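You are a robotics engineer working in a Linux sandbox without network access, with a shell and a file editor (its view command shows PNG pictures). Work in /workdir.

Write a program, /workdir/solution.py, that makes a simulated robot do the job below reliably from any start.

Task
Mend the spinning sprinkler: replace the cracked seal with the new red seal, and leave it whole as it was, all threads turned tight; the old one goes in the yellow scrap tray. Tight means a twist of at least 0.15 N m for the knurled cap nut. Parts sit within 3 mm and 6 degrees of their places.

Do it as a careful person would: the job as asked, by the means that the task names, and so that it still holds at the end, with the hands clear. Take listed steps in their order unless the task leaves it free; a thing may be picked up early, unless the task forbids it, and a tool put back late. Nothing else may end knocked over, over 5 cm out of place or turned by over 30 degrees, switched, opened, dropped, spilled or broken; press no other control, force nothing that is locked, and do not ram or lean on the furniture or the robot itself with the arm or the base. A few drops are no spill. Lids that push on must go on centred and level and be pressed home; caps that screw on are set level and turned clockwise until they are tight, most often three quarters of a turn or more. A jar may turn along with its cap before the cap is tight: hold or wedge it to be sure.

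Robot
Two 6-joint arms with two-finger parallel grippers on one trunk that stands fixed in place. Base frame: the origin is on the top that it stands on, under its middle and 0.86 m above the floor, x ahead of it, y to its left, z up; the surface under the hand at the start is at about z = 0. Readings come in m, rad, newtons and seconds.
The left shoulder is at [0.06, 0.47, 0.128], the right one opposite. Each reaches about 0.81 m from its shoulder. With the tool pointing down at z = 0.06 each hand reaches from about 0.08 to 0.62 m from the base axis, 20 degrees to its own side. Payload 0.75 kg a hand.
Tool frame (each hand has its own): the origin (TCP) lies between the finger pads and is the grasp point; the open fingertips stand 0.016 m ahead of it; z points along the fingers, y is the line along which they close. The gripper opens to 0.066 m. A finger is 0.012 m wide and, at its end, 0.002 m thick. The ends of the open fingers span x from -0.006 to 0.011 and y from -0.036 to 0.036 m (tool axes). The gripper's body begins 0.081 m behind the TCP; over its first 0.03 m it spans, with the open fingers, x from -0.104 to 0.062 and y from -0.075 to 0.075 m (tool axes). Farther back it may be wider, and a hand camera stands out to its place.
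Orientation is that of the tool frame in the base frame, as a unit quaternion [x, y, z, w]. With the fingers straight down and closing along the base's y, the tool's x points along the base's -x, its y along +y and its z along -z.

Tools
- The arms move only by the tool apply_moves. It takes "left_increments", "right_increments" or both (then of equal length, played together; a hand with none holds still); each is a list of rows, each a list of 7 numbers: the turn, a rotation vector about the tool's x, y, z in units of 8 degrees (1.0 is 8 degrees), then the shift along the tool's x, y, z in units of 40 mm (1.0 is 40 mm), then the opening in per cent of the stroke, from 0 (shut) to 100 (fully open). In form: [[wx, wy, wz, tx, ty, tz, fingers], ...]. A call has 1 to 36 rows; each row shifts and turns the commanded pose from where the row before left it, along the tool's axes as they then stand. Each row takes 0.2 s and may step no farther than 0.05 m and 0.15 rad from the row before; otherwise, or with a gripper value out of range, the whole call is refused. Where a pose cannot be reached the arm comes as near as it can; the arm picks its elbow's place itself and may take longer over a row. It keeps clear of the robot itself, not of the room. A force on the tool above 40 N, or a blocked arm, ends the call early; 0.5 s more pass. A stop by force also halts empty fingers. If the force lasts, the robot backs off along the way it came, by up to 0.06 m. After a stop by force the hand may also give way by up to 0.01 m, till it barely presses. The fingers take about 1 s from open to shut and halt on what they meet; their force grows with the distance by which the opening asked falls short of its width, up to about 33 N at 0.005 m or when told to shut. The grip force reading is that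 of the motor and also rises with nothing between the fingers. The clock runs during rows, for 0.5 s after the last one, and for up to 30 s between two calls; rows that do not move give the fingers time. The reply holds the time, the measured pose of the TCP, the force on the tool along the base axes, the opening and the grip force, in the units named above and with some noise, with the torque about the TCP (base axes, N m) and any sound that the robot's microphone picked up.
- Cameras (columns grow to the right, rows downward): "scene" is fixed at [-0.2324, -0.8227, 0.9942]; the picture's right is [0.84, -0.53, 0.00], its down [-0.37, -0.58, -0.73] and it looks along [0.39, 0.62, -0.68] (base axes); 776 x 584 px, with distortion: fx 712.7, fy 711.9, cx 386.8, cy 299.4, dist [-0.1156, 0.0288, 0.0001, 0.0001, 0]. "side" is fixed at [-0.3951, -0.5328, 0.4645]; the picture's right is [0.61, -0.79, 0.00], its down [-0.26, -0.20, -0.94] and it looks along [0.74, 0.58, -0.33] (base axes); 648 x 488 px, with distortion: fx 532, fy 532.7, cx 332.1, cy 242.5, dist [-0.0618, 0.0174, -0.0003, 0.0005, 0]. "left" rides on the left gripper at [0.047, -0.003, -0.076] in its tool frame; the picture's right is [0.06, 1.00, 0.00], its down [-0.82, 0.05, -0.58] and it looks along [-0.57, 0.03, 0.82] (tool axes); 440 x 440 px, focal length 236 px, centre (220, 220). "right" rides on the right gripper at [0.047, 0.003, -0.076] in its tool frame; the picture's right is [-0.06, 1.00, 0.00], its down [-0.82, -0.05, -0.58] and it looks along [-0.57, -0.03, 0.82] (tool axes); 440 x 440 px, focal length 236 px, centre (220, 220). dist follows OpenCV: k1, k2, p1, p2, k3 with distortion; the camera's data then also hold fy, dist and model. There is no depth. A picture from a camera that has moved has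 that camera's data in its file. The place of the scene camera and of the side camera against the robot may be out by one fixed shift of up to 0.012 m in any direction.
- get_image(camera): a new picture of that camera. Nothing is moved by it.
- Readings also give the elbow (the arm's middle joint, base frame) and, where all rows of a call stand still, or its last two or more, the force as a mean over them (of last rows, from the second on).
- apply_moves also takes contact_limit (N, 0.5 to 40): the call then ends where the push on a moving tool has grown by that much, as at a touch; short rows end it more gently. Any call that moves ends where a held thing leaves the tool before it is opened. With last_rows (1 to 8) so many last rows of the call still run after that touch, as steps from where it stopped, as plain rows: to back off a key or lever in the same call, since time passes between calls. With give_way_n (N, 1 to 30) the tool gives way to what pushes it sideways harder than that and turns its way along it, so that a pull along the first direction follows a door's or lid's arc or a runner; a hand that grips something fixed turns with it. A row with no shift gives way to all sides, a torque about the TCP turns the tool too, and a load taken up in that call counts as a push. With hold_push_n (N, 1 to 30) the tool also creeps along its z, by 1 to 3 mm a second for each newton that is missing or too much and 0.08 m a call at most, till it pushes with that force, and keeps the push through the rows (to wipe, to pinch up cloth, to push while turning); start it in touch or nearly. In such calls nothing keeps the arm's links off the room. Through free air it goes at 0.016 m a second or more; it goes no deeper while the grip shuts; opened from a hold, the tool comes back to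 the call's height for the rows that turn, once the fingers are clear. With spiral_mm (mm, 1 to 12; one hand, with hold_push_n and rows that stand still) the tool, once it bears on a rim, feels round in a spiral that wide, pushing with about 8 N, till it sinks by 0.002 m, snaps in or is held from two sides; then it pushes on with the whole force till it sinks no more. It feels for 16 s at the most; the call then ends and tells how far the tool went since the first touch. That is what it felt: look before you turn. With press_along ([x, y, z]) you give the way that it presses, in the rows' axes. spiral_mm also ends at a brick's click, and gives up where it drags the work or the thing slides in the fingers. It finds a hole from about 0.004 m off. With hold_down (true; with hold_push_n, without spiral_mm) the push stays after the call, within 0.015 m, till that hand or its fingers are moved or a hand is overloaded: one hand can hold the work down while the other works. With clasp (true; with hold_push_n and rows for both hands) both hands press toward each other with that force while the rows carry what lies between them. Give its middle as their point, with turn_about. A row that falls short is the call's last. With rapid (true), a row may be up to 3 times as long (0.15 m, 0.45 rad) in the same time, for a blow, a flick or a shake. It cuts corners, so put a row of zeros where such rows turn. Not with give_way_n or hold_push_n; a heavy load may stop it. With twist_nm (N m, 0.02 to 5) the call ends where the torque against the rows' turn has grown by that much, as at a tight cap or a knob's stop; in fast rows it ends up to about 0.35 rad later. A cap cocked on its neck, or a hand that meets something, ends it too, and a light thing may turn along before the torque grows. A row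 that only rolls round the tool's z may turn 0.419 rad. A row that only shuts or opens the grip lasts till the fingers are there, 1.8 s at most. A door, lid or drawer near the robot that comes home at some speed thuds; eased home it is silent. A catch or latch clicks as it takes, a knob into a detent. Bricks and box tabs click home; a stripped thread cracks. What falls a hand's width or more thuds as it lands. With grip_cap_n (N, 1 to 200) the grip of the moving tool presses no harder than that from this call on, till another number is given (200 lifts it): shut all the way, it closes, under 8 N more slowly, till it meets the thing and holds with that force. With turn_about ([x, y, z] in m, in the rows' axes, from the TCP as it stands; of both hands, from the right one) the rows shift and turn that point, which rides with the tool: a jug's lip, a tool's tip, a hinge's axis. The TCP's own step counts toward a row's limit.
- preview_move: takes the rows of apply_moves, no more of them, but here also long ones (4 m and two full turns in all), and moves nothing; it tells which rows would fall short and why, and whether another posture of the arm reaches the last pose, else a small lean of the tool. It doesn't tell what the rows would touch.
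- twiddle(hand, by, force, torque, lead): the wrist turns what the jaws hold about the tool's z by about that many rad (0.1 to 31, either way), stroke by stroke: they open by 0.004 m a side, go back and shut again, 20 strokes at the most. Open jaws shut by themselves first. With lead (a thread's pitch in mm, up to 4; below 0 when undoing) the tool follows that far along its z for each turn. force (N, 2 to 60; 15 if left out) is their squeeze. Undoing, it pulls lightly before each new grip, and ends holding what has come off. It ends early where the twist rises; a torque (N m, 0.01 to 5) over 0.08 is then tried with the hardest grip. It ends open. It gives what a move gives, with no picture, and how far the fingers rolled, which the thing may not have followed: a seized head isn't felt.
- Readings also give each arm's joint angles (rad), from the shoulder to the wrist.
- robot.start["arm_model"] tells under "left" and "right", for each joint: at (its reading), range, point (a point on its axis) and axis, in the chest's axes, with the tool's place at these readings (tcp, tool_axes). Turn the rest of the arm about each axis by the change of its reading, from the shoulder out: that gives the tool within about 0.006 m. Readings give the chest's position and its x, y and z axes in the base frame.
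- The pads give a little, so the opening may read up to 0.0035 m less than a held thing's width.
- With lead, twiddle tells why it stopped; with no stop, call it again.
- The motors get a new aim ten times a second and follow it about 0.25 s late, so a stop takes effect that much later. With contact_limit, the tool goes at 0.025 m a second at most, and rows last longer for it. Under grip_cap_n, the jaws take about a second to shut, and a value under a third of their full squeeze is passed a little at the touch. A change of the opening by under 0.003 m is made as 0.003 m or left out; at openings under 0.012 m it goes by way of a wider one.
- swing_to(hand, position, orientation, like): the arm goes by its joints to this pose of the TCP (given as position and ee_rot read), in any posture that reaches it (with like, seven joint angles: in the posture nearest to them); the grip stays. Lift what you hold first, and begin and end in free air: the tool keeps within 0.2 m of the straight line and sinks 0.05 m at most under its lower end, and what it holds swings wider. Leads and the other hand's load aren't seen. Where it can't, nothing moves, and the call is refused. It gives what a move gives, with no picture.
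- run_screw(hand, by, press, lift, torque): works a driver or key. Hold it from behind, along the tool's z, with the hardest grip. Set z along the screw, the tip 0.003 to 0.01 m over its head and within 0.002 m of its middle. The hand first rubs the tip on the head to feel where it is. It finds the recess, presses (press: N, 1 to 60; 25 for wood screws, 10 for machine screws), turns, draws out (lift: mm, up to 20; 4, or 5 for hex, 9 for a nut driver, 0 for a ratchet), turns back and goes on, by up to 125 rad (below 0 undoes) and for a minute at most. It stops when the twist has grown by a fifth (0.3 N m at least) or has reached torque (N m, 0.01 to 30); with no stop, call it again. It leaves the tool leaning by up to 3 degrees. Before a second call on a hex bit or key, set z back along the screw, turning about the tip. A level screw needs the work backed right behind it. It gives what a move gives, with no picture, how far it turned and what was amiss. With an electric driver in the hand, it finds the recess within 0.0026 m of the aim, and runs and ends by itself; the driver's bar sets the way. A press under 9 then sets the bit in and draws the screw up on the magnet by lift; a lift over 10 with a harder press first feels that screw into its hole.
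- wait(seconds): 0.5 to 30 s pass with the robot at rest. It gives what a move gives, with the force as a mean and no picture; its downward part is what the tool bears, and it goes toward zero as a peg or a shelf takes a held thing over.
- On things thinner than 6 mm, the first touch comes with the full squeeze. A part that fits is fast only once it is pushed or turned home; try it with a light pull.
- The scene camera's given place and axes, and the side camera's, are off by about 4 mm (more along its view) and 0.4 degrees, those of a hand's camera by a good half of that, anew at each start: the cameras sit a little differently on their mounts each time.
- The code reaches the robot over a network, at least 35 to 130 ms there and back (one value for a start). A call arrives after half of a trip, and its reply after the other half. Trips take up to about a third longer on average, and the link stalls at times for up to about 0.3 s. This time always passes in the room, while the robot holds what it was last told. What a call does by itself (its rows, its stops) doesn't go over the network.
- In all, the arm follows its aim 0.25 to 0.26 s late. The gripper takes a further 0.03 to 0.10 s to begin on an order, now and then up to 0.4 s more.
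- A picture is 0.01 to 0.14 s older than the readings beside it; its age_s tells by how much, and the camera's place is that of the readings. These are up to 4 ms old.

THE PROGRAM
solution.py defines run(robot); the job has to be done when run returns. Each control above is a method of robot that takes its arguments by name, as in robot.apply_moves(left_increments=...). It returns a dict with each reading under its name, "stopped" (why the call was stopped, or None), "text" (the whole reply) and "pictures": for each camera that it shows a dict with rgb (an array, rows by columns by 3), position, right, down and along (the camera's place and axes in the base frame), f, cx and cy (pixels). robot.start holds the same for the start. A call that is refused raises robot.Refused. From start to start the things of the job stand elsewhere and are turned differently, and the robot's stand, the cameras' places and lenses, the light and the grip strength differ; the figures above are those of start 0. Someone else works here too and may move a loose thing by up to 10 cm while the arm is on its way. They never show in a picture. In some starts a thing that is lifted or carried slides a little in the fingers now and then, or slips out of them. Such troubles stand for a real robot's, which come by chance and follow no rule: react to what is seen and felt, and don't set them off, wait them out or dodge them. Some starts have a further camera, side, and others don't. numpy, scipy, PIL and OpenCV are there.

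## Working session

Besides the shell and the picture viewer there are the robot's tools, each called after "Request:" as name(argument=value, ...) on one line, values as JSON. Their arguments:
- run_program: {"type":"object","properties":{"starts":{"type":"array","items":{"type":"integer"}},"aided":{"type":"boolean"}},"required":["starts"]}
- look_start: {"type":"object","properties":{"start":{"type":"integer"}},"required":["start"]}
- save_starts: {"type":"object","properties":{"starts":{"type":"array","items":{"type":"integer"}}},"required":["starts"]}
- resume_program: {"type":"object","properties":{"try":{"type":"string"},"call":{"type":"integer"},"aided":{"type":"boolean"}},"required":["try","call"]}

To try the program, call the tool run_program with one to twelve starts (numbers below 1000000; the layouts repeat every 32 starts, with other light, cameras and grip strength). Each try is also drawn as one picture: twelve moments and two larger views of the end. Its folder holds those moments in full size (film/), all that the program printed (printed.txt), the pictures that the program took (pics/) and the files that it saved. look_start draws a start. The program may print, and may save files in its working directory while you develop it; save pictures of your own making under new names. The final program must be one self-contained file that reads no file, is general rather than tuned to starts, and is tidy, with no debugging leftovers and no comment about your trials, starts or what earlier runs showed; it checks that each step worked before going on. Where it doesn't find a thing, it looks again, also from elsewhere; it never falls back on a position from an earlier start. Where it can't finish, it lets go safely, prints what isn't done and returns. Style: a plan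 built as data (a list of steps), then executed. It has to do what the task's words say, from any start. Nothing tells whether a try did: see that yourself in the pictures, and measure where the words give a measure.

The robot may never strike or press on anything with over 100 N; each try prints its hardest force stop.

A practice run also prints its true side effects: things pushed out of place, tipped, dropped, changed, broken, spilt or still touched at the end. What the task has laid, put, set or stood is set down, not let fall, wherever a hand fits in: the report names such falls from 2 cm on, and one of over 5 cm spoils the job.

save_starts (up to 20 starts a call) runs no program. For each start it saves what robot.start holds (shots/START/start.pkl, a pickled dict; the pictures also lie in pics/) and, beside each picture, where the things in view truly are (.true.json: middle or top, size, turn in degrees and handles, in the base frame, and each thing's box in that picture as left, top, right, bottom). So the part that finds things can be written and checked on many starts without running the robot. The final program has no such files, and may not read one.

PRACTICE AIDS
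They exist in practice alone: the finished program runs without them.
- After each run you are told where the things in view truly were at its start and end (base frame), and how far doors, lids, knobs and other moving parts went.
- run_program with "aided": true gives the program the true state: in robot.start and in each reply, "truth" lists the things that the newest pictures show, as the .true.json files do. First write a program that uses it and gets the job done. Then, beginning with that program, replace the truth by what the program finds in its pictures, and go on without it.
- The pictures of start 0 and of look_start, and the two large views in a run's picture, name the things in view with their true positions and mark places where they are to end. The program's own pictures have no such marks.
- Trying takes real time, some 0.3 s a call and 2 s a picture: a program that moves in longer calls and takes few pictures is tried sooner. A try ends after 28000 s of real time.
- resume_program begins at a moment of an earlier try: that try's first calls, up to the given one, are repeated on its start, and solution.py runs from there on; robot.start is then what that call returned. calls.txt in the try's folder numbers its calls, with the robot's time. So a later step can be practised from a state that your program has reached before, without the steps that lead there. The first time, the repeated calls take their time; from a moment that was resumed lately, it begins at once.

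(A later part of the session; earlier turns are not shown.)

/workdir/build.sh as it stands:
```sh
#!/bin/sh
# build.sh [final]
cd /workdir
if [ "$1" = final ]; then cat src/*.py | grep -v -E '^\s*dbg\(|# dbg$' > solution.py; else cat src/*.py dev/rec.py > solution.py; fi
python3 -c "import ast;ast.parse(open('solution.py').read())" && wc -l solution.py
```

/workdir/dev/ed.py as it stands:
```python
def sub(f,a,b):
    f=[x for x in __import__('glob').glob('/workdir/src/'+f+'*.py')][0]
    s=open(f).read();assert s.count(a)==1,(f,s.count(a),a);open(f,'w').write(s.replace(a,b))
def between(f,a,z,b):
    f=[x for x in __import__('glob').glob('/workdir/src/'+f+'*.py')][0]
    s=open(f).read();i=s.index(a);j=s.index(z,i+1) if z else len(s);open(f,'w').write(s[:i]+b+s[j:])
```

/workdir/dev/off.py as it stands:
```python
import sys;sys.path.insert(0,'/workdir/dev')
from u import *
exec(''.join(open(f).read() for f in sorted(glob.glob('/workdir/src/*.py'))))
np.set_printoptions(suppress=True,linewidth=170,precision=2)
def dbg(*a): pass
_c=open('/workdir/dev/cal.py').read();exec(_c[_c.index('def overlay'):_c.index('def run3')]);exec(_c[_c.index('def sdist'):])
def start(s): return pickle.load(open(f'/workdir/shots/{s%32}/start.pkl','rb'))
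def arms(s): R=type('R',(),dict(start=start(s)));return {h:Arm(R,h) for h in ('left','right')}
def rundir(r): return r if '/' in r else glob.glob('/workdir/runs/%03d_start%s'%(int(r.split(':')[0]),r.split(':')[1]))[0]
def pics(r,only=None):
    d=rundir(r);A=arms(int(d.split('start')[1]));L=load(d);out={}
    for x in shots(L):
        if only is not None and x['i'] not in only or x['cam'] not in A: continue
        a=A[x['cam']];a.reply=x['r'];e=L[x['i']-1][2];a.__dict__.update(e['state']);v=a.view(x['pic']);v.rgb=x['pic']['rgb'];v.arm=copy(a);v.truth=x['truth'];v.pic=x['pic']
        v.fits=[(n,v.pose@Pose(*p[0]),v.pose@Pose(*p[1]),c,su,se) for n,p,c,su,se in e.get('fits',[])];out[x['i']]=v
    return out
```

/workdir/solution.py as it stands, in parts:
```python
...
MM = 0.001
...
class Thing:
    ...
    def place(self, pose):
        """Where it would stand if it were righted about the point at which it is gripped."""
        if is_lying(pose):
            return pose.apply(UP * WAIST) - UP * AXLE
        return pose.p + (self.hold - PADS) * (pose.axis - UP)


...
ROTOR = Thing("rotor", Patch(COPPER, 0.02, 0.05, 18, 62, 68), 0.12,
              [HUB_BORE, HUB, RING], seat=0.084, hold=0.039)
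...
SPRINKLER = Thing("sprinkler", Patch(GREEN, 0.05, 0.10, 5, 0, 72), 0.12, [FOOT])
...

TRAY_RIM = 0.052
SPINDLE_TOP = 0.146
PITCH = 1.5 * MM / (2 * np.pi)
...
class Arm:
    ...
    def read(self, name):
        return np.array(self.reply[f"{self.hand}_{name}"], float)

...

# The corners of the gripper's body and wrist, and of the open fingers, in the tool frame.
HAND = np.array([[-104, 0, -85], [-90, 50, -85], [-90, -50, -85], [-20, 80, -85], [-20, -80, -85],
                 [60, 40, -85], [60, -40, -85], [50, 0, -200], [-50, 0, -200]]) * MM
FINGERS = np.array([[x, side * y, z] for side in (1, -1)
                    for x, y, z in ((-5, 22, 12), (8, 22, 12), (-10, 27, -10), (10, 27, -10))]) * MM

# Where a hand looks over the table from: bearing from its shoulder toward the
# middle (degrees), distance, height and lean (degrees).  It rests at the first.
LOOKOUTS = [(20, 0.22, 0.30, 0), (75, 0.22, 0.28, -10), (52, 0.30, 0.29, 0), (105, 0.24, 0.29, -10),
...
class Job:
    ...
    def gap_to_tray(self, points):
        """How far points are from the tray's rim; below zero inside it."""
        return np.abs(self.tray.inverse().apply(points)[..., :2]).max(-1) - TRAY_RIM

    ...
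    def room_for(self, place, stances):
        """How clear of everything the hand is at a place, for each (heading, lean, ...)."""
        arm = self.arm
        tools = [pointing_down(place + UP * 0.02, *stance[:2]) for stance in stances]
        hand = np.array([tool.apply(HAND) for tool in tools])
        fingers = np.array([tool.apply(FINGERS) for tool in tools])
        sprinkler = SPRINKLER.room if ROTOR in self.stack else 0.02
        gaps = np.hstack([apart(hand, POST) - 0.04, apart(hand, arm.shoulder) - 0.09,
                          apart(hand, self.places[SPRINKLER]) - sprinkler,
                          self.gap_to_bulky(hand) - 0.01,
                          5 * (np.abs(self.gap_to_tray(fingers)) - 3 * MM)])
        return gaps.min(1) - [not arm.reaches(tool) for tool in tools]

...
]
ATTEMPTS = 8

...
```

View /workdir/runs/031_start206/film.png

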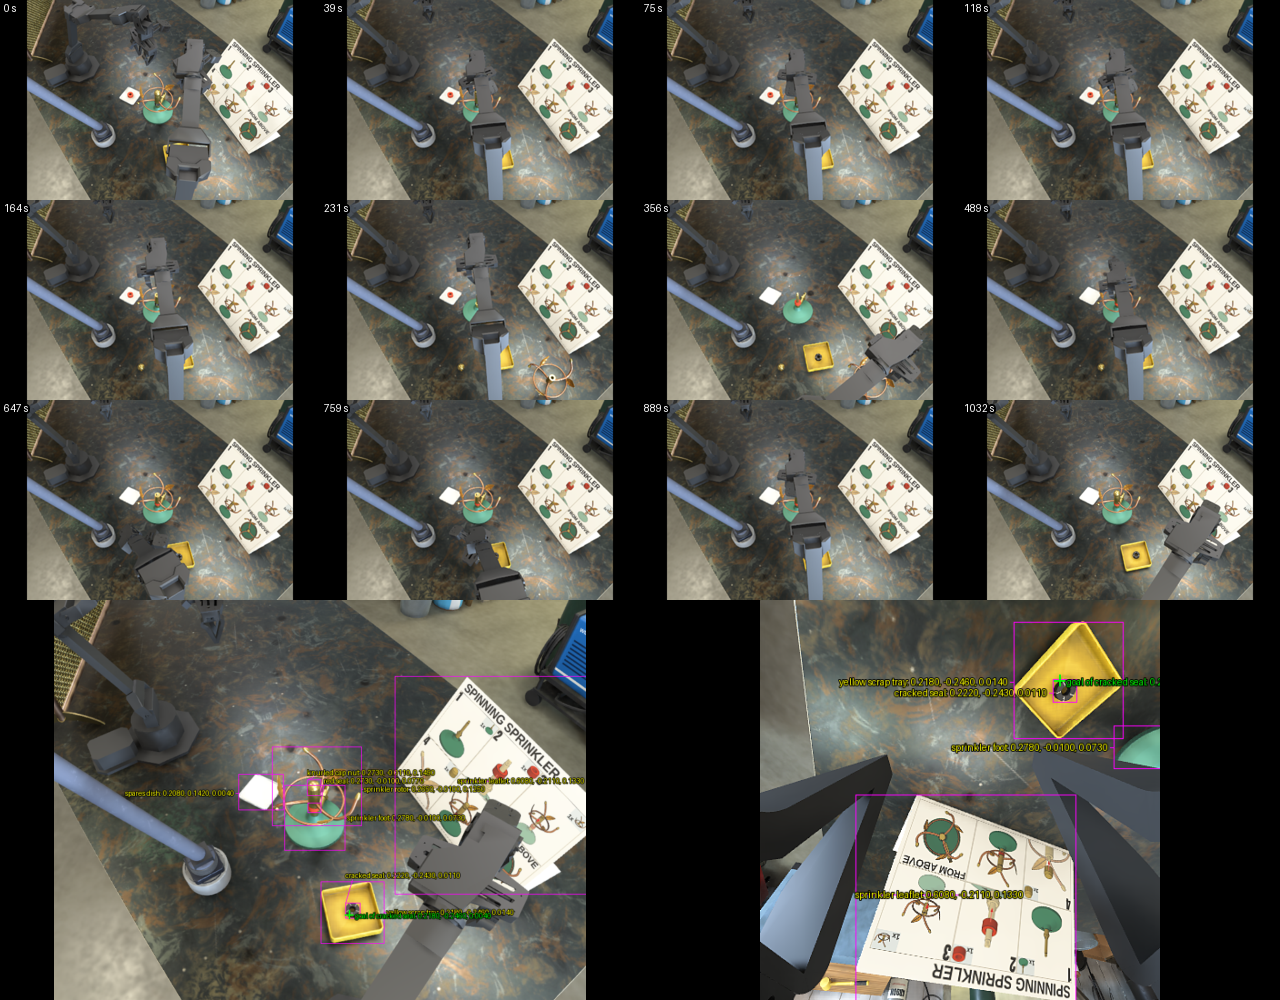

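```bash
cd /workdir && ls runs/031_start206 runs/031_start206/film; ls runs/031_start206/pics | wc -l; sed -n 1,5p runs/031_start206/calls.txt; grep -n -i "left the tool\|thud\|crack" runs/031_start*/calls.txt | cut -c1-250; cat dev/show.py
```

```text
runs/031_start206:
calls.txt
film
film.png
pics
printed.txt
solution.py

runs/031_start206/film:
00_0s.png
01_39s.png
02_75s.png
03_118s.png
04_164s.png
05_231s.png
06_356s.png
07_489s.png
08_647s.png
09_759s.png
10_889s.png
11_1032s.png
200
1 3.4 s apply_moves
2 6.4 s apply_moves
3 7.3 s apply_moves
4 7.4 s get_image
5 10.2 s apply_moves
# usage: show.py run:start call[,call..] [size] [cx,cy,half]
exec(open('/workdir/dev/off.py').read())
def draw(v,size=660,box=None,fits=None,thr=0.0):
    cx,cy,h=box or (220,220,220);k=size/(2*h)
    M=np.float32([[k,0,-(cx-h-.5)*k-.5],[0,k,-(cy-h-.5)*k-.5]]);im=cv2.warpAffine(np.ascontiguousarray(v.rgb),M,(size,size),flags=cv2.INTER_CUBIC)
    best={}
    for f in (v.fits if fits is None else fits):
        if f[0]==['FOOT']: continue
        if f[4]>=best.get(tuple(f[0]),(0,0,0,0,thr))[4]: best[tuple(f[0])]=f
    for n,e,p,c,su,se in best.values():
        E=Edges(v,[globals()[x] for x in n if x in globals()],p)
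        for q in E.pixels@M[:,:2].T+M[:,2]: cv2.circle(im,tuple(np.rint(q*8).astype(int)),8,(0,255,255),-1,cv2.LINE_AA,3)
    return im
if __name__=='__main__':
    items=[(a.rsplit(':',1)[0],[int(c) for c in a.rsplit(':',1)[1].split(',')]) for a in sys.argv[1].split('+')]
    size=int(sys.argv[2]) if len(sys.argv)>2 else 440;box=tuple(map(int,sys.argv[3].split(','))) if len(sys.argv)>3 and sys.argv[3]!='-' else None
    ims=[];lab=[]
    for r,cs in items:
        P=pics(r,cs)
        for c in cs: ims.append(draw(P[c],size,box,[] if len(sys.argv)>4 else None));lab.append(f'{r}:{c}')
    mont(ims,'/workdir/v.png',min(len(ims),1400//size),None,lab)
```

```bash
cd /workdir && ls runs/031_start206/pics | grep png | tr '\n' ' '; grep get_image runs/031_start206/calls.txt | awk '{print NR":"$1"@"$2}' | tr '\n' ' '; cat > dev/m.py <<'E'
import sys,glob,cv2,numpy as np
run,a,b,size=sys.argv[1],int(sys.argv[2]),int(sys.argv[3]),int(sys.argv[4])
fs=[f for f in sorted(glob.glob(f'/workdir/runs/{run}/pics/*.png')) if a<=int(f.split('/')[-1][:3])<=b]
ims=[]
for f in fs:
    im=cv2.resize(cv2.imread(f),(size,size),interpolation=cv2.INTER_AREA);cv2.putText(im,f.split('/')[-1][:3],(3,14),0,0.5,(0,255,0),1);ims.append(im)
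n=1400//size
while len(ims)%n: ims.append(ims[0]*0)
cv2.imwrite('/workdir/v.png',np.vstack([np.hstack(ims[i:i+n]) for i in range(0,len(ims),n)]))
E
```

```text
000_left.png 000_right.png 000_scene.png 000_side.png 005_left.png 007_left.png 010_right.png 012_right.png 015_right.png 021_right.png 027_right.png 037_right.png 048_right.png 061_right.png 068_right.png 078_right.png 084_right.png 098_right.png 119_right.png 122_right.png 127_right.png 136_right.png 158_right.png 161_right.png 164_right.png 173_right.png 177_right.png 179_right.png 198_right.png 200_right.png 202_right.png 207_left.png 211_left.png 213_left.png 228_left.png 232_left.png 234_left.png 237_left.png 275_left.png 279_right.png 284_right.png 291_right.png 293_right.png 298_right.png 300_right.png 336_right.png 340_right.png 342_right.png 355_right.png 359_right.png 361_right.png 363_right.png 402_right.png 405_right.png 408_right.png 412_right.png 414_right.png 431_right.png 440_right.png 444_right.png 446_right.png 450_right.png 453_right.png 456_right.png 458_right.png 466_right.png 470_right.png 472_right.png 475_right.png 478_right.png 485_right.png 490_right.png 492_right.png 512_right.png 515_right.png 519_right.png 521_right.png 523_right.png 535_right.png 539_right.png 541_right.png 555_right.png 559_right.png 561_right.png 573_right.png 577_right.png 579_right.png 591_right.png 595_right.png 597_right.png 601_right.png 615_right.png 626_right.png 637_right.png 646_right.png 657_right.png 668_right.png 680_right.png 685_right.png 698_right.png 1:4@7.4 2:6@10.3 3:8@13.9 4:10@16.8 5:12@20.5 6:17@26.8 7:22@33.2 8:30@49.0 9:38@63.0 10:49@80.3 11:54@90.8 12:62@104.8 13:67@114.8 14:79@130.4 15:96@157.6 16:99@162.5 17:103@166.8 18:111@178.6 19:130@206.8 20:133@213.1 21:136@216.4 22:144@229.6 23:147@234.7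 24:149@237.3 25:166@260.4 26:168@262.0 27:170@264.7 28:174@272.7 29:178@277.6 30:180@278.9 31:194@293.9 32:198@300.8 33:200@302.5 34:202@304.2 35:238@346.2 36:242@354.4 37:246@359.7 38:253@368.6 39:255@370.5 40:259@377.1 41:261@378.4 42:295@422.2 43:299@428.5 44:301@429.9 45:313@443.2 46:317@452.1 47:319@453.8 48:321@456.2 49:358@496.1 50:361@499.4 51:364@504.3 52:368@510.0 53:370@511.3 54:386@528.9 55:395@542.1 56:398@547.1 57:400@552.6 58:404@561.7 59:406@573.6 60:409@586.5 61:411@599.3 62:418@614.5 63:422@627.0 64:424@635.7 65:426@647.2 66:429@662.0 67:436@679.0 68:440@691.7 69:442@700.0 70:461@729.3 71:464@734.0 72:468@740.5 73:470@748.2 74:472@751.2 75:483@770.3 76:487@777.4 77:489@779.4 78:502@801.7 79:506@812.2 80:508@813.6 81:520@830.7 82:524@838.1 83:526@839.4 84:537@852.2 85:541@859.7 86:543@861.6 87:547@866.0 88:561@885.9 89:571@903.6 90:582@923.2 91:590@939.7 92:601@959.0 93:612@979.6 94:623@999.5 95:628@1008.5 96:641@1028.2 
```

```bash
cd /workdir && python3 dev/m.py 031_start206 431 600 280
```

```text
(no output)
```

View /workdir/v.png

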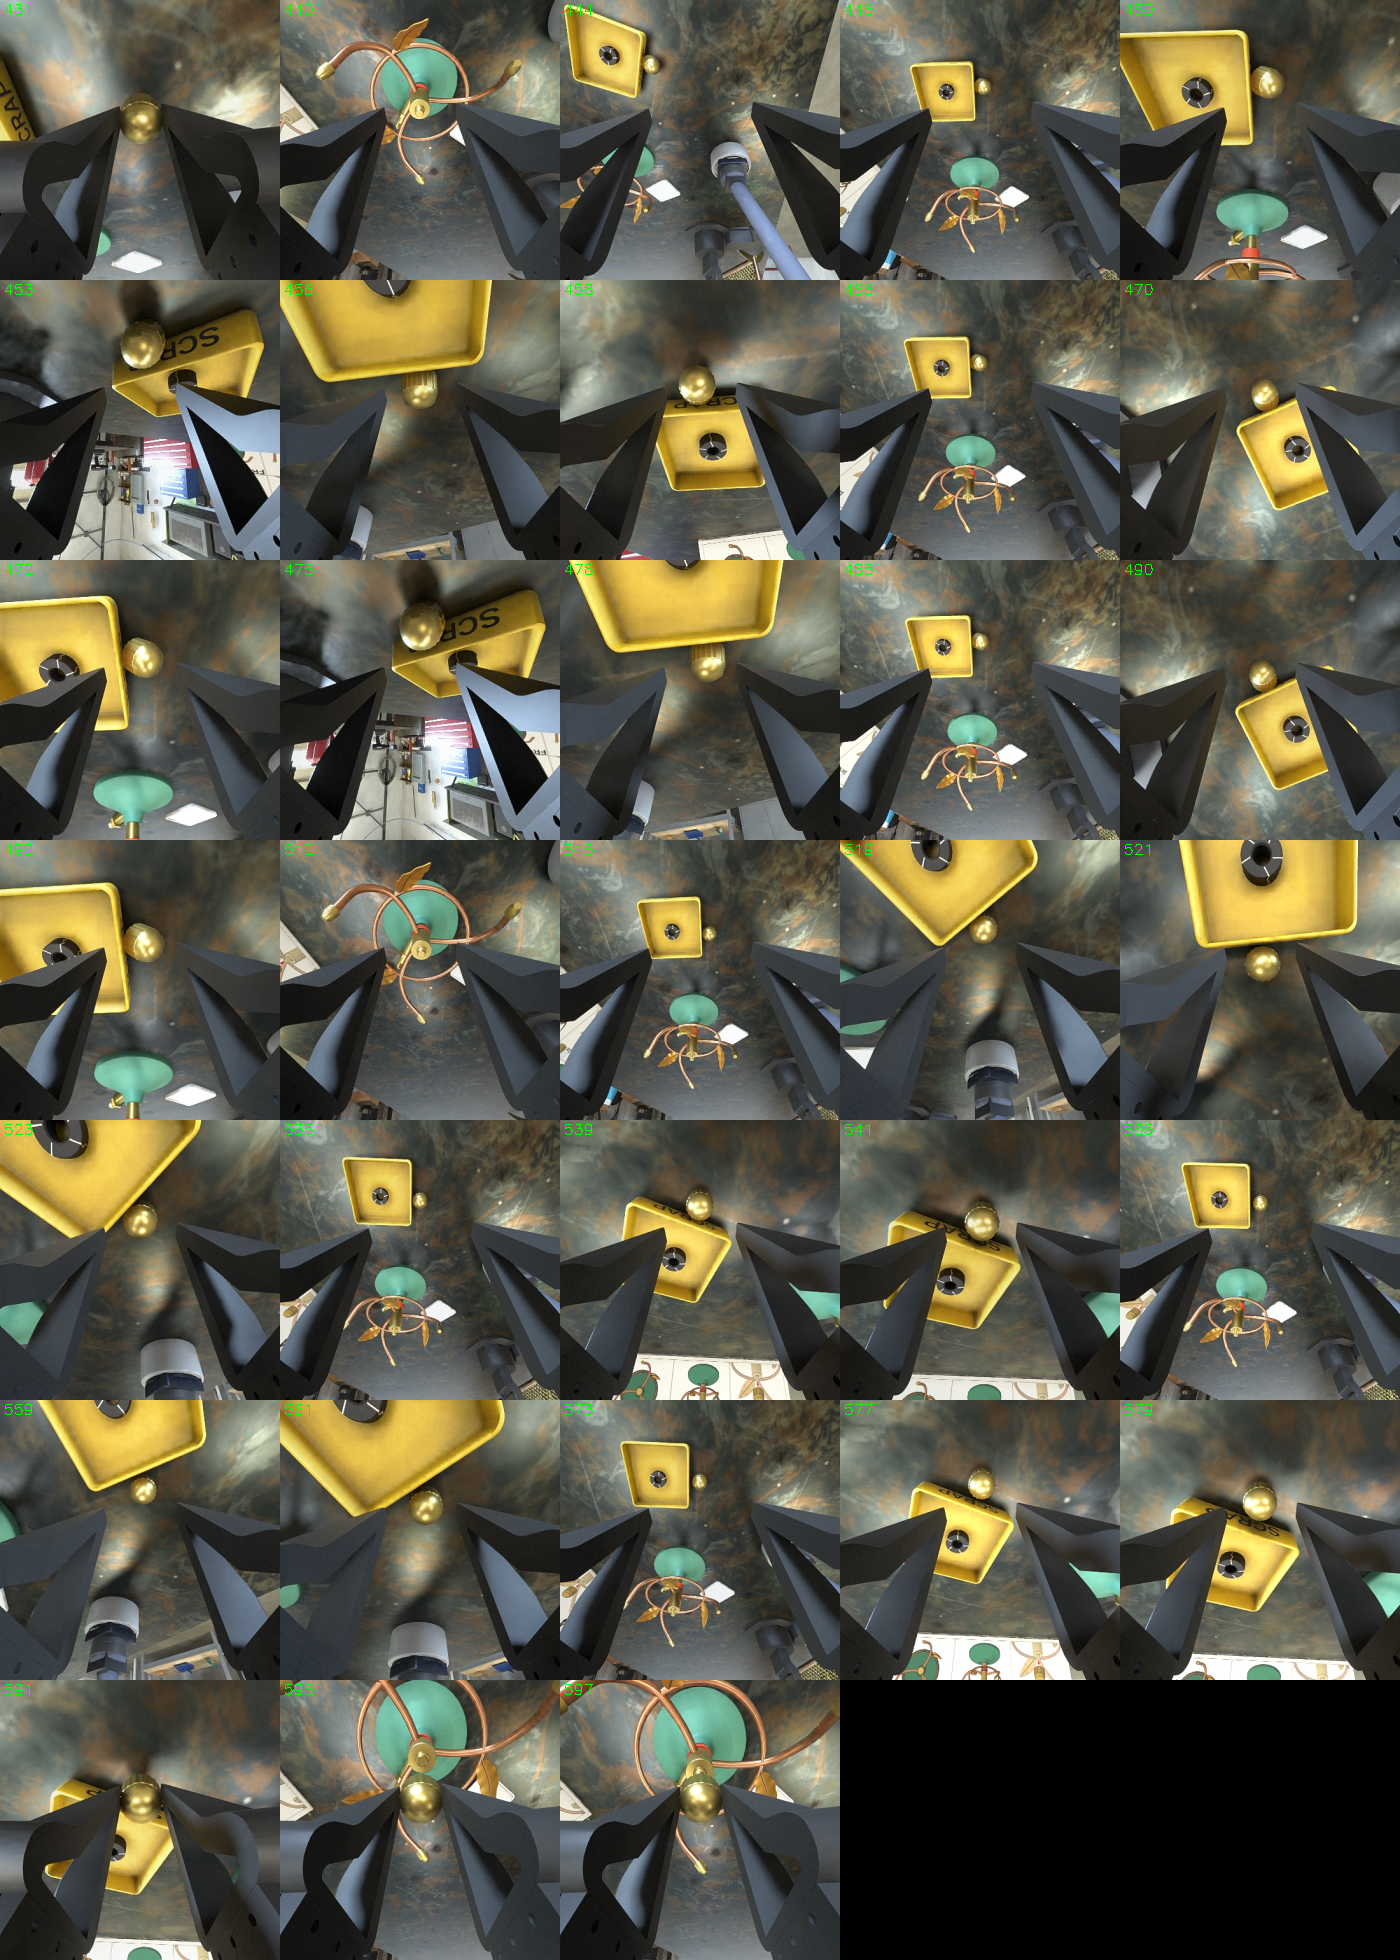

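```bash
cd /workdir && ls runs/031_start204/pics | grep png | tr '\n' ' ' | cut -c600-; python3 dev/m.py 031_start204 385 440 280; grep -l "do not get down" runs/0[23]*/printed.txt | tr '\n' ' '
```

```text
26_right.png 328_right.png 331_right.png 367_right.png 370_right.png 373_right.png 378_right.png 380_right.png 395_right.png 399_right.png 401_right.png 415_right.png 419_right.png 421_right.png 424_right.png 438_right.png 449_right.png 461_right.png 473_right.png 480_right.png 489_right.png 495_right.png 503_right.png 519_right.png 
runs/027_start65/printed.txt runs/028_start103/printed.txt runs/028_start99/printed.txt runs/031_start204/printed.txt runs/031_start206/printed.txt 
```

View /workdir/v.png

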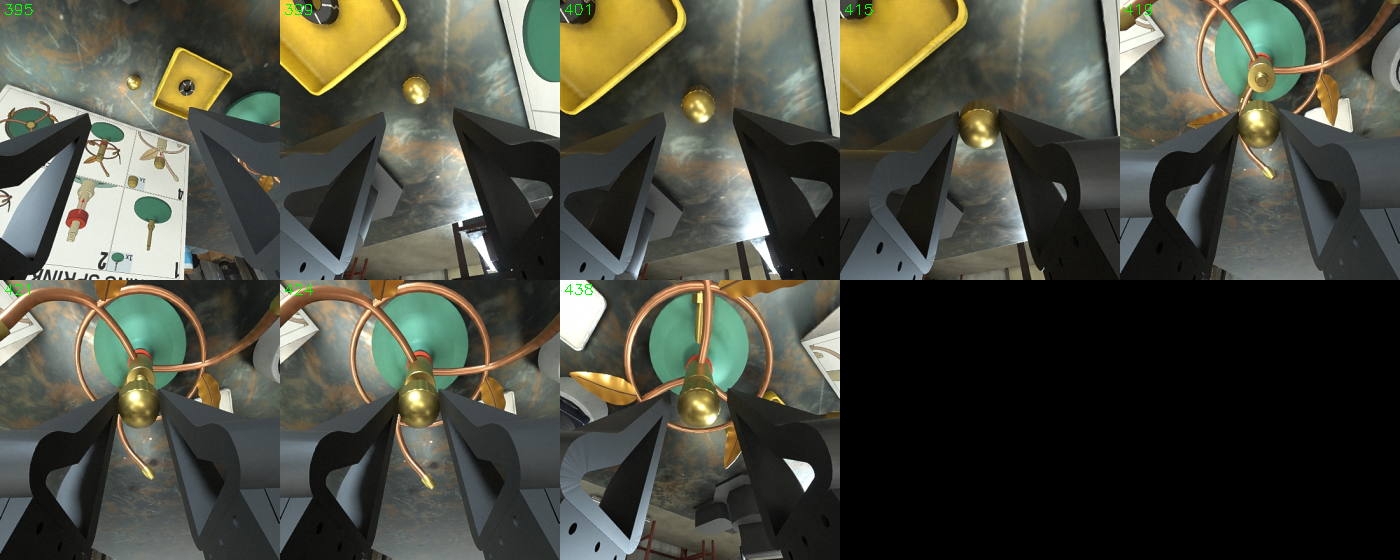

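```bash
cd /workdir && python3 dev/m.py 031_start204 370 396 340; for r in 027_start65 028_start103 028_start99; do echo == $r; cat runs/$r/printed.txt | cut -c1-150; done; grep -n "" runs/031_start204/calls.txt | sed -n 335,362p | tr '\n' ';'; cat dev/rec.py | head -60
```

```text
== 027_start65
unscrew the cap nut and set it aside: the right arm was stopped: stopped in row 5 (right hand): the held thing left the tool; the commanded pose is no
unscrew the cap nut and set it aside: the hand is not over the spindle
put the rotor back: the rotor is no longer where it was
screw the cap nut tight: the right arm was stopped: stopped in row 6 (right hand): the held thing left the tool; the commanded pose is now the measure
screw the cap nut tight: row 1 steps farther than a row can; nothing moved
screw the cap nut tight: the sprinkler is no longer where it was
screw the cap nut tight: the fingers missed the cap nut
screw the cap nut tight: the right arm was stopped: stopped in row 2 (right hand): the force on the tool passed its limit at 40 N (the readings are fr
screw the cap nut tight: the fingers do not get down beside the cap nut
Not done: screw the cap nut tight; look the sprinkler over
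== 028_start103
screw the cap nut tight: the right arm was stopped: injected drop cap nut-on[ 0.29 -0.38  0.17]
screw the cap nut tight: the right arm was stopped: stopped in row 5 (right hand): the held thing left the tool; the commanded pose is now the measure
screw the cap nut tight: the fingers do not get down beside the cap nut
The sprinkler is mended.
== 028_start99
put the rotor back: the rotor is no longer where it was
screw the cap nut tight: the right arm was stopped: injected drop cap nut-on[ 0.29 -0.38  0.22]
screw the cap nut tight: the cap nut is no longer where it was
screw the cap nut tight: the fingers do not get down beside the cap nut
screw the cap nut tight: the cap nut is no longer where it was
screw the cap nut tight: the cap nut cannot be made out
screw the cap nut tight: the cap nut is no longer where it was
screw the cap nut tight: the cap nut is nowhere to be seen
screw the cap nut tight: the cap nut is no longer where it was
Not done: screw the cap nut tight; look the sprinkler over
335:335 470.5 s apply_moves;336:336 470.6 s get_image;337:337 473.0 s apply_moves;338:338 474.7 s apply_moves;339:339 475.9 s apply_moves;340:340 477.1 s apply_moves;341:341 478.3 s apply_moves;342:342 479.7 s apply_moves;343:343 481.1 s apply_moves;344:344 482.1 s apply_moves;345:345 483.1 s apply_moves;346:346 486.8 s apply_moves;347:347 488.0 s apply_moves;348:348 489.2 s apply_moves;349:349 493.6 s apply_moves;350:350 493.7 s get_image;351:351 495.0 s apply_moves;352:352 500.4 s apply_moves;353:353 502.9 s apply_moves;354:354 503.0 s get_image;355:355 505.0 s apply_moves;356:356 505.1 s get_image;357:357 506.2 s apply_moves;358:358 507.5 s apply_moves;359:359 508.7 s apply_moves;360:360 509.9 s apply_moves;361:361 511.1 s apply_moves;362:362 512.3 s apply_moves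;

import pickle as _pk, builtins as _bi, traceback as _tb
np.set_printoptions(suppress=True,linewidth=200,precision=2)
_LOG=[];_SEEN={}
def dbg(*a):
    with open('dbg.txt','a') as f: _bi.print(f'[{len(_LOG)}]',*a,file=f)
def print(*a):
    _bi.print(*a); dbg('>>',*a)
class _Rec:
    def __init__(s,robot): s.robot=robot; s.start=robot.start; s.Refused=robot.Refused
    def __getattr__(s,name):
        def f(**k):
            r=getattr(s.robot,name)(**k)
            _LOG.append((name,k,{a:(v if a!='pictures' else {c:dict(q) for c,q in v.items()}) for a,v in r.items()}))
            if name!='get_image':
                x=[l for l in r['text'].split('\n') if not l.startswith(('time_s','left_','right_','chest')) and 'allow a turn' not in l and l.strip()]
                if x: dbg('TEXT',x)
            return r
        return f
_look=Arm.look
def _look2(s):
    v=_look(s); _LOG[-1][2]['state']=dict(sag=s.sag.copy(),mount_error=s.mount_error.copy(),floor=s.floor)
    T=[(t['name'].split()[-2][:3]+t['name'].split()[-1][:3],*[round(c*1e3) for c in t['centre'][:2]],round(t['foot_top_z'][0]*1e3),round(t['yaw']),t['tilt']) for t in _LOG[-1][2].get('truth') or [] if 'centre' in t]
    N=[t for t in T if _SEEN.get(t[0])!=t];_SEEN.update({t[0]:t for t in T})
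    if N: dbg('TRUE',*[' '.join(map(str,t))+' |' for t in N])
    return v
Arm.look=_look2
_fit=fit
def fit(view,shape,expected,cov,start=None):
    f=_fit(view,shape,expected,cov,start)
    if _LOG and not isinstance(shape[0],Finger):
        cam=view.pose.inverse()
        _LOG[-1][2].setdefault('fits',[]).append(([next((k for k,v in globals().items() if v is p),'?') for p in shape],[((cam@q).p,(cam@q).R) for q in (expected,f.pose)],cov,f.support,f.seen))
    return f
_run=run
def run(robot):
    try: _run(_Rec(robot))
    except Exception: dbg(_tb.format_exc()); raise SystemExit('CRASH '+_tb.format_exc()[-120:])
    finally: _pk.dump(_LOG,open('log.pkl','wb'))
```

View /workdir/v.png

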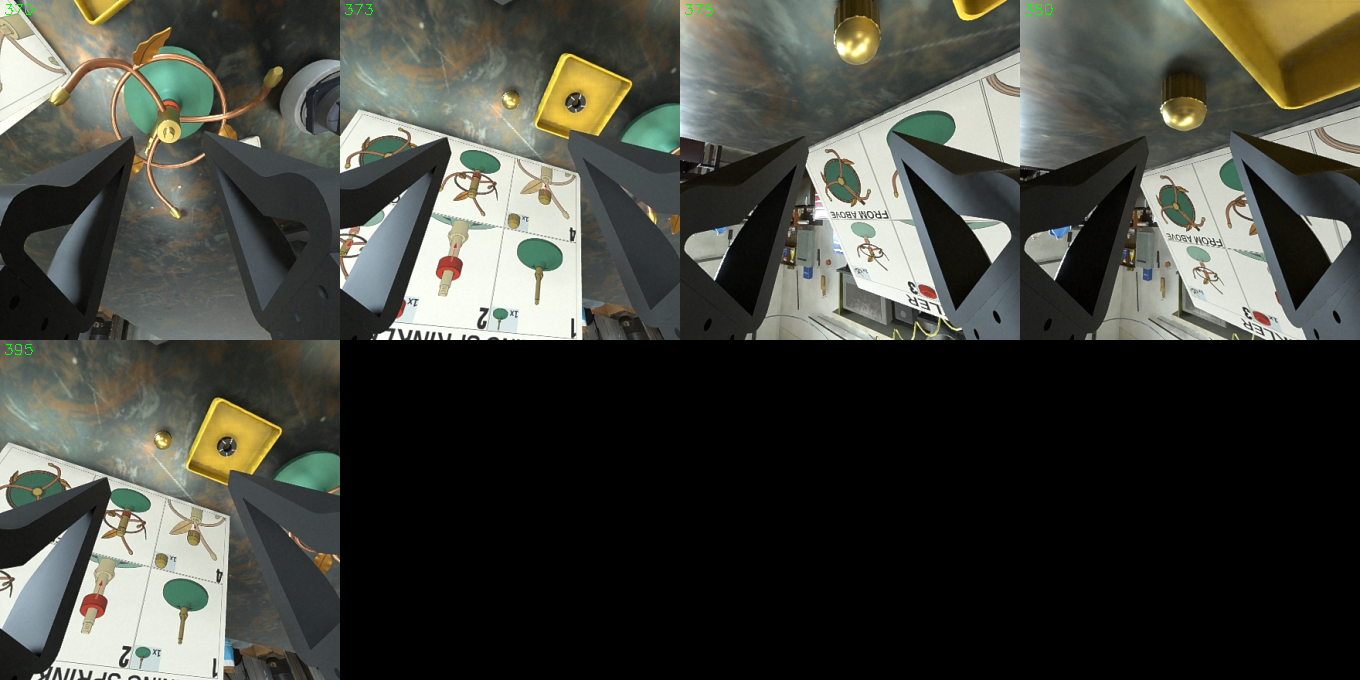

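```bash
cd /workdir && cp -r src src_031b && cp solution.py final_031.py && python3 - <<'E'
exec(open('dev/ed.py').read())
sub('e','''# The corners of the gripper's body and wrist, and of the open fingers, in the tool frame.
''','''# The corners of the gripper's body and wrist, and of its open fingers and camera (tool frame).
''')
between('e','FINGERS = np.array(','\n# Where a hand looks','''FINGERS = np.array([[x, side * y, z] for side in (1, -1)
                    for x, y, z in ((-5, 22, 12), (8, 22, 12), (-10, 27, -8), (10, 27, -8),
                                    (14, 40, -14), (18, 50, -36), (70, 22, -65))]) * MM
''')
sub('e','''        sprinkler = SPRINKLER.room if ROTOR in self.stack else 0.02
''','''        beside_rim = np.sign(self.gap_to_tray(place)) * self.gap_to_tray(fingers)
        above_rim = fingers[..., 2] - place[2] - TRAY_HEIGHT
        sprinkler = SPRINKLER.room if ROTOR in self.stack else 0.02
''')
sub('e','''5 * (np.abs(self.gap_to_tray(fingers)) - 3 * MM)])''','''5 * (np.maximum(beside_rim, above_rim) - 3 * MM)])''')
sub('c','TRAY_RIM = 0.052\n','TRAY_RIM, TRAY_HEIGHT = 0.052, 0.028\n')
sub('e','ATTEMPTS = 8','ATTEMPTS = 12')
E
cat inj.sh; cat dev/inj*.py
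```

```text
#!/bin/sh
# inj.sh SEED COUNT kind,kind
cd /workdir; ./build.sh; echo "SEED=$1;COUNT=$2;KINDS='$3'.split(',')" >> solution.py; cat dev/inject.py >> solution.py


# development only: lets parts go in mid-carry to exercise the recovery
_INJ=dict(left=None,todo=None)
_close=Job.close_on
def _close2(s,part):
    _close(s,part)
    key=part.name+('-off' if part in s.stack else '-on')
    _INJ['key']=key;_INJ['left']=_INJ['todo'].get(key)
Job.close_on=_close2
_ga=_Rec.__getattr__
def _ga2(s,name):
    f=_ga(s,name)
    if _INJ['todo'] is None:
        r=np.random.default_rng(int(abs(sum(s.start['left_position'])+sum(s.start['right_position']))*1e4)+SEED)
        _INJ['todo']={k:r.uniform(0.04,0.35) for k in r.choice(KINDS,COUNT,replace=False)};dbg('INJECT',_INJ['todo'])
    if name!='apply_moves': return f
    def g(**k):
        n=[a for a in k if a.endswith('increments')][0];rows=k[n]
        if _INJ['left'] is not None and rows[0][6]==0:
            for i,row in enumerate(rows):
                _INJ['left']-=length(np.array(row[3:6]))*0.04*(len(rows)>5)
                if _INJ['left']<0:
                    _INJ['left']=None;_INJ['todo'].pop(_INJ['key'])
                    f(**{n:rows[:i+1]+[[0]*6+[50]]*2});r=dict(f(**{n:[[0]*7]*2}));r['stopped']='injected drop '+_INJ['key']+str(np.round(r[n.split('_')[0]+'_position'],2));return r
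        elif rows[0][6]>0: _INJ['left']=None
        return f(**k)
    return g
_Rec.__getattr__=_ga2
```

```bash
cd /workdir && ./inj.sh 5 1 "cap nut-on,cap nut-off"
```

```text
1751 solution.py
```

Request:
run_program(starts=[76,77,78,79,80,81,82,95], aided=true)

```text
start 76: the program ran to its end; ended at 5558 s after 2171 calls; force stops 0; side effects: none; picture: runs/032_start76/film.png
truly, at the start (base frame, m): sprinkler foot middle [0.222, -0.088, 0.073], turned -83.0 degrees; red seal middle [0.134, 0.077, 0.011], turned -89.0 degrees; sprinkler rotor middle [0.209, -0.088, 0.125], turned -83.0 degrees; knurled cap nut middle [0.217, -0.089, 0.149], turned -83.0 degrees; cracked seal middle [0.217, -0.089, 0.077], turned -83.0 degrees; yellow scrap tray top [0.218, -0.272, 0.004], turned -84.0 degrees; sprinkler leaflet middle [0.454, -0.372, 0.133], turned -84.0 degrees; yellow scrap tray middle [0.218, -0.272, 0.014], turned -84.0 degrees
truly, at the end (base frame, m): sprinkler foot middle [0.223, -0.088, 0.073], turned -82.0 degrees; red seal middle [0.217, -0.088, 0.077], turned -102.0 degrees; sprinkler rotor middle [0.209, -0.088, 0.125], turned -80.0 degrees; knurled cap nut middle [0.257, -0.321, 0.041], turned -81.0 degrees; cracked seal middle [0.222, -0.272, 0.011], turned -95.0 degrees; yellow scrap tray top [0.218, -0.272, 0.004], turned -84.0 degrees; sprinkler leaflet middle [0.454, -0.372, 0.133], turned -84.0 degrees; yellow scrap tray middle [0.218, -0.272, 0.014], turned -84.0 degrees
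unscrew the cap nut and set it aside: the right arm was stopped: injected drop cap nut-off[ 0.26 -0.32  0.24]
have the cap nut ready: the cap nut is nowhere to be seen
have the cap nut ready: the cap nut is nowhere to be seen
have the cap nut ready: the cap nut is nowhere to be seen
have the cap nut ready: the cap nut cannot be made out
have the cap nut ready: the cap nut cannot be made out
have the cap nut ready: the cap nut is nowhere to be seen
have the cap nut ready: the cap nut is nowhere to be seen
screw the cap nut tight: the cap nut is nowhere to be seen
screw the cap nut tight: the cap nut cannot be made out
screw the cap nut tight: the cap nut is nowhere to be seen
screw the cap nut tight: the cap nut cannot be made out
screw the cap nut tight: the cap nut cannot be made out
screw the cap nut tight: the cap nut is nowhere to be seen
screw the cap nut tight: the cap nut cannot be made out
screw the cap nut tight: the cap nut is nowhere to be seen
screw the cap nut tight: the cap nut cannot be made out
screw the cap nut tight: the cap nut is nowhere to be seen
screw the cap nut tight: the cap nut cannot be made out
screw the cap nut tight: the cap nut is nowhere to be seen
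Not done: screw the cap nut tight; look the sprinkler over

start 77: the program ran to its end; ended at 778 s after 515 calls; force stops 0; side effects: none; picture: runs/032_start77/film.png
truly, at the start (base frame, m): sprinkler foot middle [0.312, -0.123, 0.073], turned -94.0 degrees; red seal middle [0.146, -0.05, 0.011], turned -83.0 degrees; sprinkler rotor middle [0.299, -0.12, 0.125], turned -94.0 degrees; knurled cap nut middle [0.307, -0.122, 0.149], turned -94.0 degrees; cracked seal middle [0.307, -0.122, 0.077], turned -94.0 degrees; yellow scrap tray top [0.309, -0.284, 0.004], turned -75.0 degrees; yellow scrap tray middle [0.309, -0.284, 0.014], turned -75.0 degrees; sprinkler leaflet middle [0.561, -0.255, 0.133], turned -82.0 degrees
truly, at the end (base frame, m): sprinkler foot middle [0.309, -0.13, 0.073], turned -94.0 degrees; red seal middle [0.304, -0.13, 0.077], turned -108.0 degrees; sprinkler rotor middle [0.296, -0.127, 0.125], turned -96.0 degrees; knurled cap nut middle [0.304, -0.13, 0.149], turned -117.0 degrees; cracked seal middle [0.308, -0.284, 0.011], turned -120.0 degrees; yellow scrap tray top [0.31, -0.284, 0.004], turned -75.0 degrees; yellow scrap tray middle [0.31, -0.284, 0.014], turned -75.0 degrees; sprinkler leaflet middle [0.571, -0.257, 0.133], turned -84.0 degrees
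unscrew the cap nut and set it aside: the right arm was stopped: injected drop cap nut-off[ 0.31 -0.14  0.24]
have the cap nut ready: the fingers do not get down beside the cap nut
The sprinkler is mended.

start 78: the program ran to its end; ended at 671 s after 439 calls; force stops 0; side effects: none; picture: runs/032_start78/film.png
truly, at the start (base frame, m): sprinkler foot middle [0.282, -0.01, 0.073], turned -89.0 degrees; red seal middle [0.208, 0.142, 0.011], turned -62.0 degrees; sprinkler rotor middle [0.269, -0.009, 0.125], turned -89.0 degrees; knurled cap nut middle [0.277, -0.01, 0.149], turned -89.0 degrees; cracked seal middle [0.277, -0.01, 0.077], turned -89.0 degrees; yellow scrap tray top [0.224, -0.254, 0.004], turned -112.0 degrees; yellow scrap tray middle [0.224, -0.254, 0.014], turned -112.0 degrees; spares dish middle [0.208, 0.142, 0.004], turned -62.0 degrees; sprinkler leaflet middle [0.608, -0.211, 0.133], turned -96.0 degrees
truly, at the end (base frame, m): sprinkler foot middle [0.282, -0.01, 0.073], turned -89.0 degrees; red seal middle [0.276, -0.01, 0.077], turned -63.0 degrees; sprinkler rotor middle [0.268, -0.009, 0.125], turned -89.0 degrees; knurled cap nut middle [0.276, -0.01, 0.149], turned 173.0 degrees; cracked seal middle [0.224, -0.258, 0.011], turned -100.0 degrees; yellow scrap tray top [0.224, -0.254, 0.004], turned -112.0 degrees; yellow scrap tray middle [0.224, -0.254, 0.014], turned -112.0 degrees; spares dish middle [0.209, 0.142, 0.004], turned -62.0 degrees; sprinkler leaflet middle [0.608, -0.211, 0.133], turned -96.0 degrees
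unscrew the cap nut and set it aside: the right arm was stopped: injected drop cap nut-off[ 0.07 -0.2   0.21]
The sprinkler is mended.

start 79: the program ran to its end; ended at 754 s after 494 calls; force stops 0; side effects: none; picture: runs/032_start79/film.png
truly, at the start (base frame, m): sprinkler foot middle [0.241, -0.061, 0.073], turned -84.0 degrees; red seal middle [0.152, 0.1, 0.011], turned -57.0 degrees; sprinkler rotor middle [0.227, -0.061, 0.125], turned -84.0 degrees; knurled cap nut middle [0.235, -0.061, 0.149], turned -84.0 degrees; cracked seal middle [0.235, -0.061, 0.077], turned -84.0 degrees; yellow scrap tray top [0.205, -0.255, 0.004], turned -106.0 degrees; yellow scrap tray middle [0.205, -0.255, 0.014], turned -106.0 degrees; sprinkler leaflet middle [0.569, -0.276, 0.133], turned -89.0 degrees
truly, at the end (base frame, m): sprinkler foot middle [0.242, -0.062, 0.073], turned -86.0 degrees; red seal middle [0.237, -0.062, 0.077], turned -39.0 degrees; sprinkler rotor middle [0.228, -0.062, 0.125], turned -84.0 degrees; knurled cap nut middle [0.237, -0.063, 0.149], turned 143.0 degrees; cracked seal middle [0.203, -0.254, 0.011], turned -82.0 degrees; yellow scrap tray top [0.205, -0.255, 0.004], turned -106.0 degrees; yellow scrap tray middle [0.205, -0.255, 0.014], turned -106.0 degrees; sprinkler leaflet middle [0.569, -0.276, 0.133], turned -89.0 degrees; spares dish middle [0.152, 0.1, 0.004], turned -57.0 degrees
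unscrew the cap nut and set it aside: the right arm was stopped: injected drop cap nut-off[ 0.18 -0.1   0.24]
The sprinkler is mended.

start 80: the program ran to its end; ended at 780 s after 492 calls; force stops 0; side effects: none; picture: runs/032_start80/film.png
truly, at the start (base frame, m): sprinkler foot middle [0.17, -0.046, 0.073], turned -73.0 degrees; red seal middle [0.212, 0.121, 0.011], turned -77.0 degrees; sprinkler rotor middle [0.156, -0.049, 0.125], turned -73.0 degrees; knurled cap nut middle [0.164, -0.048, 0.149], turned -73.0 degrees; cracked seal middle [0.164, -0.048, 0.077], turned -73.0 degrees; yellow scrap tray top [0.259, -0.243, 0.004], turned -85.0 degrees; yellow scrap tray middle [0.259, -0.243, 0.014], turned -85.0 degrees; sprinkler leaflet middle [0.509, -0.287, 0.133], turned -112.0 degrees; spares dish middle [0.212, 0.121, 0.004], turned -77.0 degrees
truly, at the end (base frame, m): sprinkler foot middle [0.173, -0.049, 0.073], turned -76.0 degrees; red seal middle [0.168, -0.051, 0.077], turned -106.0 degrees; sprinkler rotor middle [0.16, -0.051, 0.125], turned -75.0 degrees; knurled cap nut middle [0.168, -0.05, 0.149], turned -141.0 degrees; cracked seal middle [0.258, -0.244, 0.011], turned -100.0 degrees; yellow scrap tray top [0.259, -0.243, 0.004], turned -85.0 degrees; yellow scrap tray middle [0.259, -0.243, 0.014], turned -85.0 degrees; sprinkler leaflet middle [0.509, -0.287, 0.133], turned -112.0 degrees; spares dish middle [0.212, 0.121, 0.004], turned -77.0 degrees
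unscrew the cap nut and set it aside: the right arm was stopped: injected drop cap nut-off[ 0.2  -0.16  0.23]
The sprinkler is mended.

start 81: the program ran to its end; ended at 762 s after 523 calls; force stops 0; side effects: none; picture: runs/032_start81/film.png
truly, at the start (base frame, m): sprinkler foot middle [0.337, -0.086, 0.073], turned -71.0 degrees; red seal middle [0.174, 0.038, 0.011], turned -94.0 degrees; sprinkler rotor middle [0.323, -0.089, 0.125], turned -71.0 degrees; knurled cap nut middle [0.331, -0.088, 0.149], turned -71.0 degrees; cracked seal middle [0.331, -0.088, 0.077], turned -71.0 degrees; yellow scrap tray top [0.22, -0.28, 0.004], turned -96.0 degrees; yellow scrap tray middle [0.22, -0.28, 0.014], turned -96.0 degrees; spares dish middle [0.174, 0.038, 0.004], turned -94.0 degrees; sprinkler leaflet middle [0.617, -0.197, 0.133], turned -90.0 degrees
truly, at the end (base frame, m): sprinkler foot middle [0.337, -0.086, 0.073], turned -71.0 degrees; red seal middle [0.332, -0.087, 0.077], turned -97.0 degrees; sprinkler rotor middle [0.324, -0.089, 0.125], turned -70.0 degrees; knurled cap nut middle [0.332, -0.088, 0.149], turned 52.0 degrees; cracked seal middle [0.217, -0.281, 0.011], turned -95.0 degrees; yellow scrap tray top [0.221, -0.282, 0.004], turned -96.0 degrees; yellow scrap tray middle [0.221, -0.282, 0.014], turned -96.0 degrees
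screw the cap nut tight: the right arm was stopped: injected drop cap nut-on[ 0.34 -0.36  0.24]
The sprinkler is mended.

start 82: the program ran to its end; ended at 810 s after 540 calls; force stops 0; side effects: none; picture: runs/032_start82/film.png
truly, at the start (base frame, m): sprinkler foot middle [0.163, -0.037, 0.073], turned -103.0 degrees; red seal middle [0.245, 0.141, 0.011], turned -60.0 degrees; sprinkler rotor middle [0.15, -0.032, 0.125], turned -103.0 degrees; knurled cap nut middle [0.157, -0.035, 0.149], turned -103.0 degrees; cracked seal middle [0.157, -0.035, 0.077], turned -103.0 degrees; yellow scrap tray top [0.107, -0.227, 0.004], turned -93.0 degrees; spares dish middle [0.245, 0.141, 0.004], turned -60.0 degrees; sprinkler leaflet middle [0.546, -0.148, 0.133], turned -87.0 degrees; yellow scrap tray middle [0.107, -0.227, 0.014], turned -93.0 degrees
truly, at the end (base frame, m): sprinkler foot middle [0.164, -0.038, 0.073], turned -104.0 degrees; red seal middle [0.159, -0.036, 0.077], turned -81.0 degrees; sprinkler rotor middle [0.151, -0.033, 0.125], turned -103.0 degrees; knurled cap nut middle [0.159, -0.037, 0.149], turned -90.0 degrees; cracked seal middle [0.105, -0.225, 0.011], turned -122.0 degrees; yellow scrap tray top [0.107, -0.227, 0.004], turned -93.0 degrees; yellow scrap tray middle [0.107, -0.227, 0.014], turned -93.0 degrees; spares dish middle [0.245, 0.141, 0.004], turned -60.0 degrees; sprinkler leaflet middle [0.546, -0.148, 0.133], turned -87.0 degrees
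screw the cap nut tight: the right arm was stopped: injected drop cap nut-on[ 0.   -0.19  0.24]
The sprinkler is mended.

start 95: the program ran to its end; ended at 800 s after 519 calls; force stops 0; side effects: none; picture: runs/032_start95/film.png
truly, at the start (base frame, m): sprinkler foot middle [0.304, 0.117, 0.073], turned -75.0 degrees; red seal middle [0.037, 0.126, 0.011], turned -73.0 degrees; sprinkler rotor middle [0.29, 0.115, 0.125], turned -75.0 degrees; knurled cap nut middle [0.299, 0.116, 0.149], turned -75.0 degrees; cracked seal middle [0.299, 0.116, 0.077], turned -75.0 degrees; yellow scrap tray top [0.152, -0.067, 0.004], turned -59.0 degrees; sprinkler leaflet middle [0.547, -0.353, 0.133], turned -98.0 degrees; spares dish middle [0.037, 0.126, 0.004], turned -73.0 degrees
truly, at the end (base frame, m): sprinkler foot middle [0.304, 0.117, 0.073], turned -74.0 degrees; red seal middle [0.299, 0.115, 0.077], turned -50.0 degrees; sprinkler rotor middle [0.291, 0.115, 0.125], turned -74.0 degrees; knurled cap nut middle [0.299, 0.115, 0.149], turned 168.0 degrees; cracked seal middle [0.149, -0.068, 0.011], turned -93.0 degrees; yellow scrap tray top [0.152, -0.069, 0.004], turned -59.0 degrees; sprinkler leaflet middle [0.547, -0.353, 0.133], turned -98.0 degrees
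screw the cap nut tight: the left arm was stopped: injected drop cap nut-on[0.04 0.23 0.24]
The sprinkler is mended.
```

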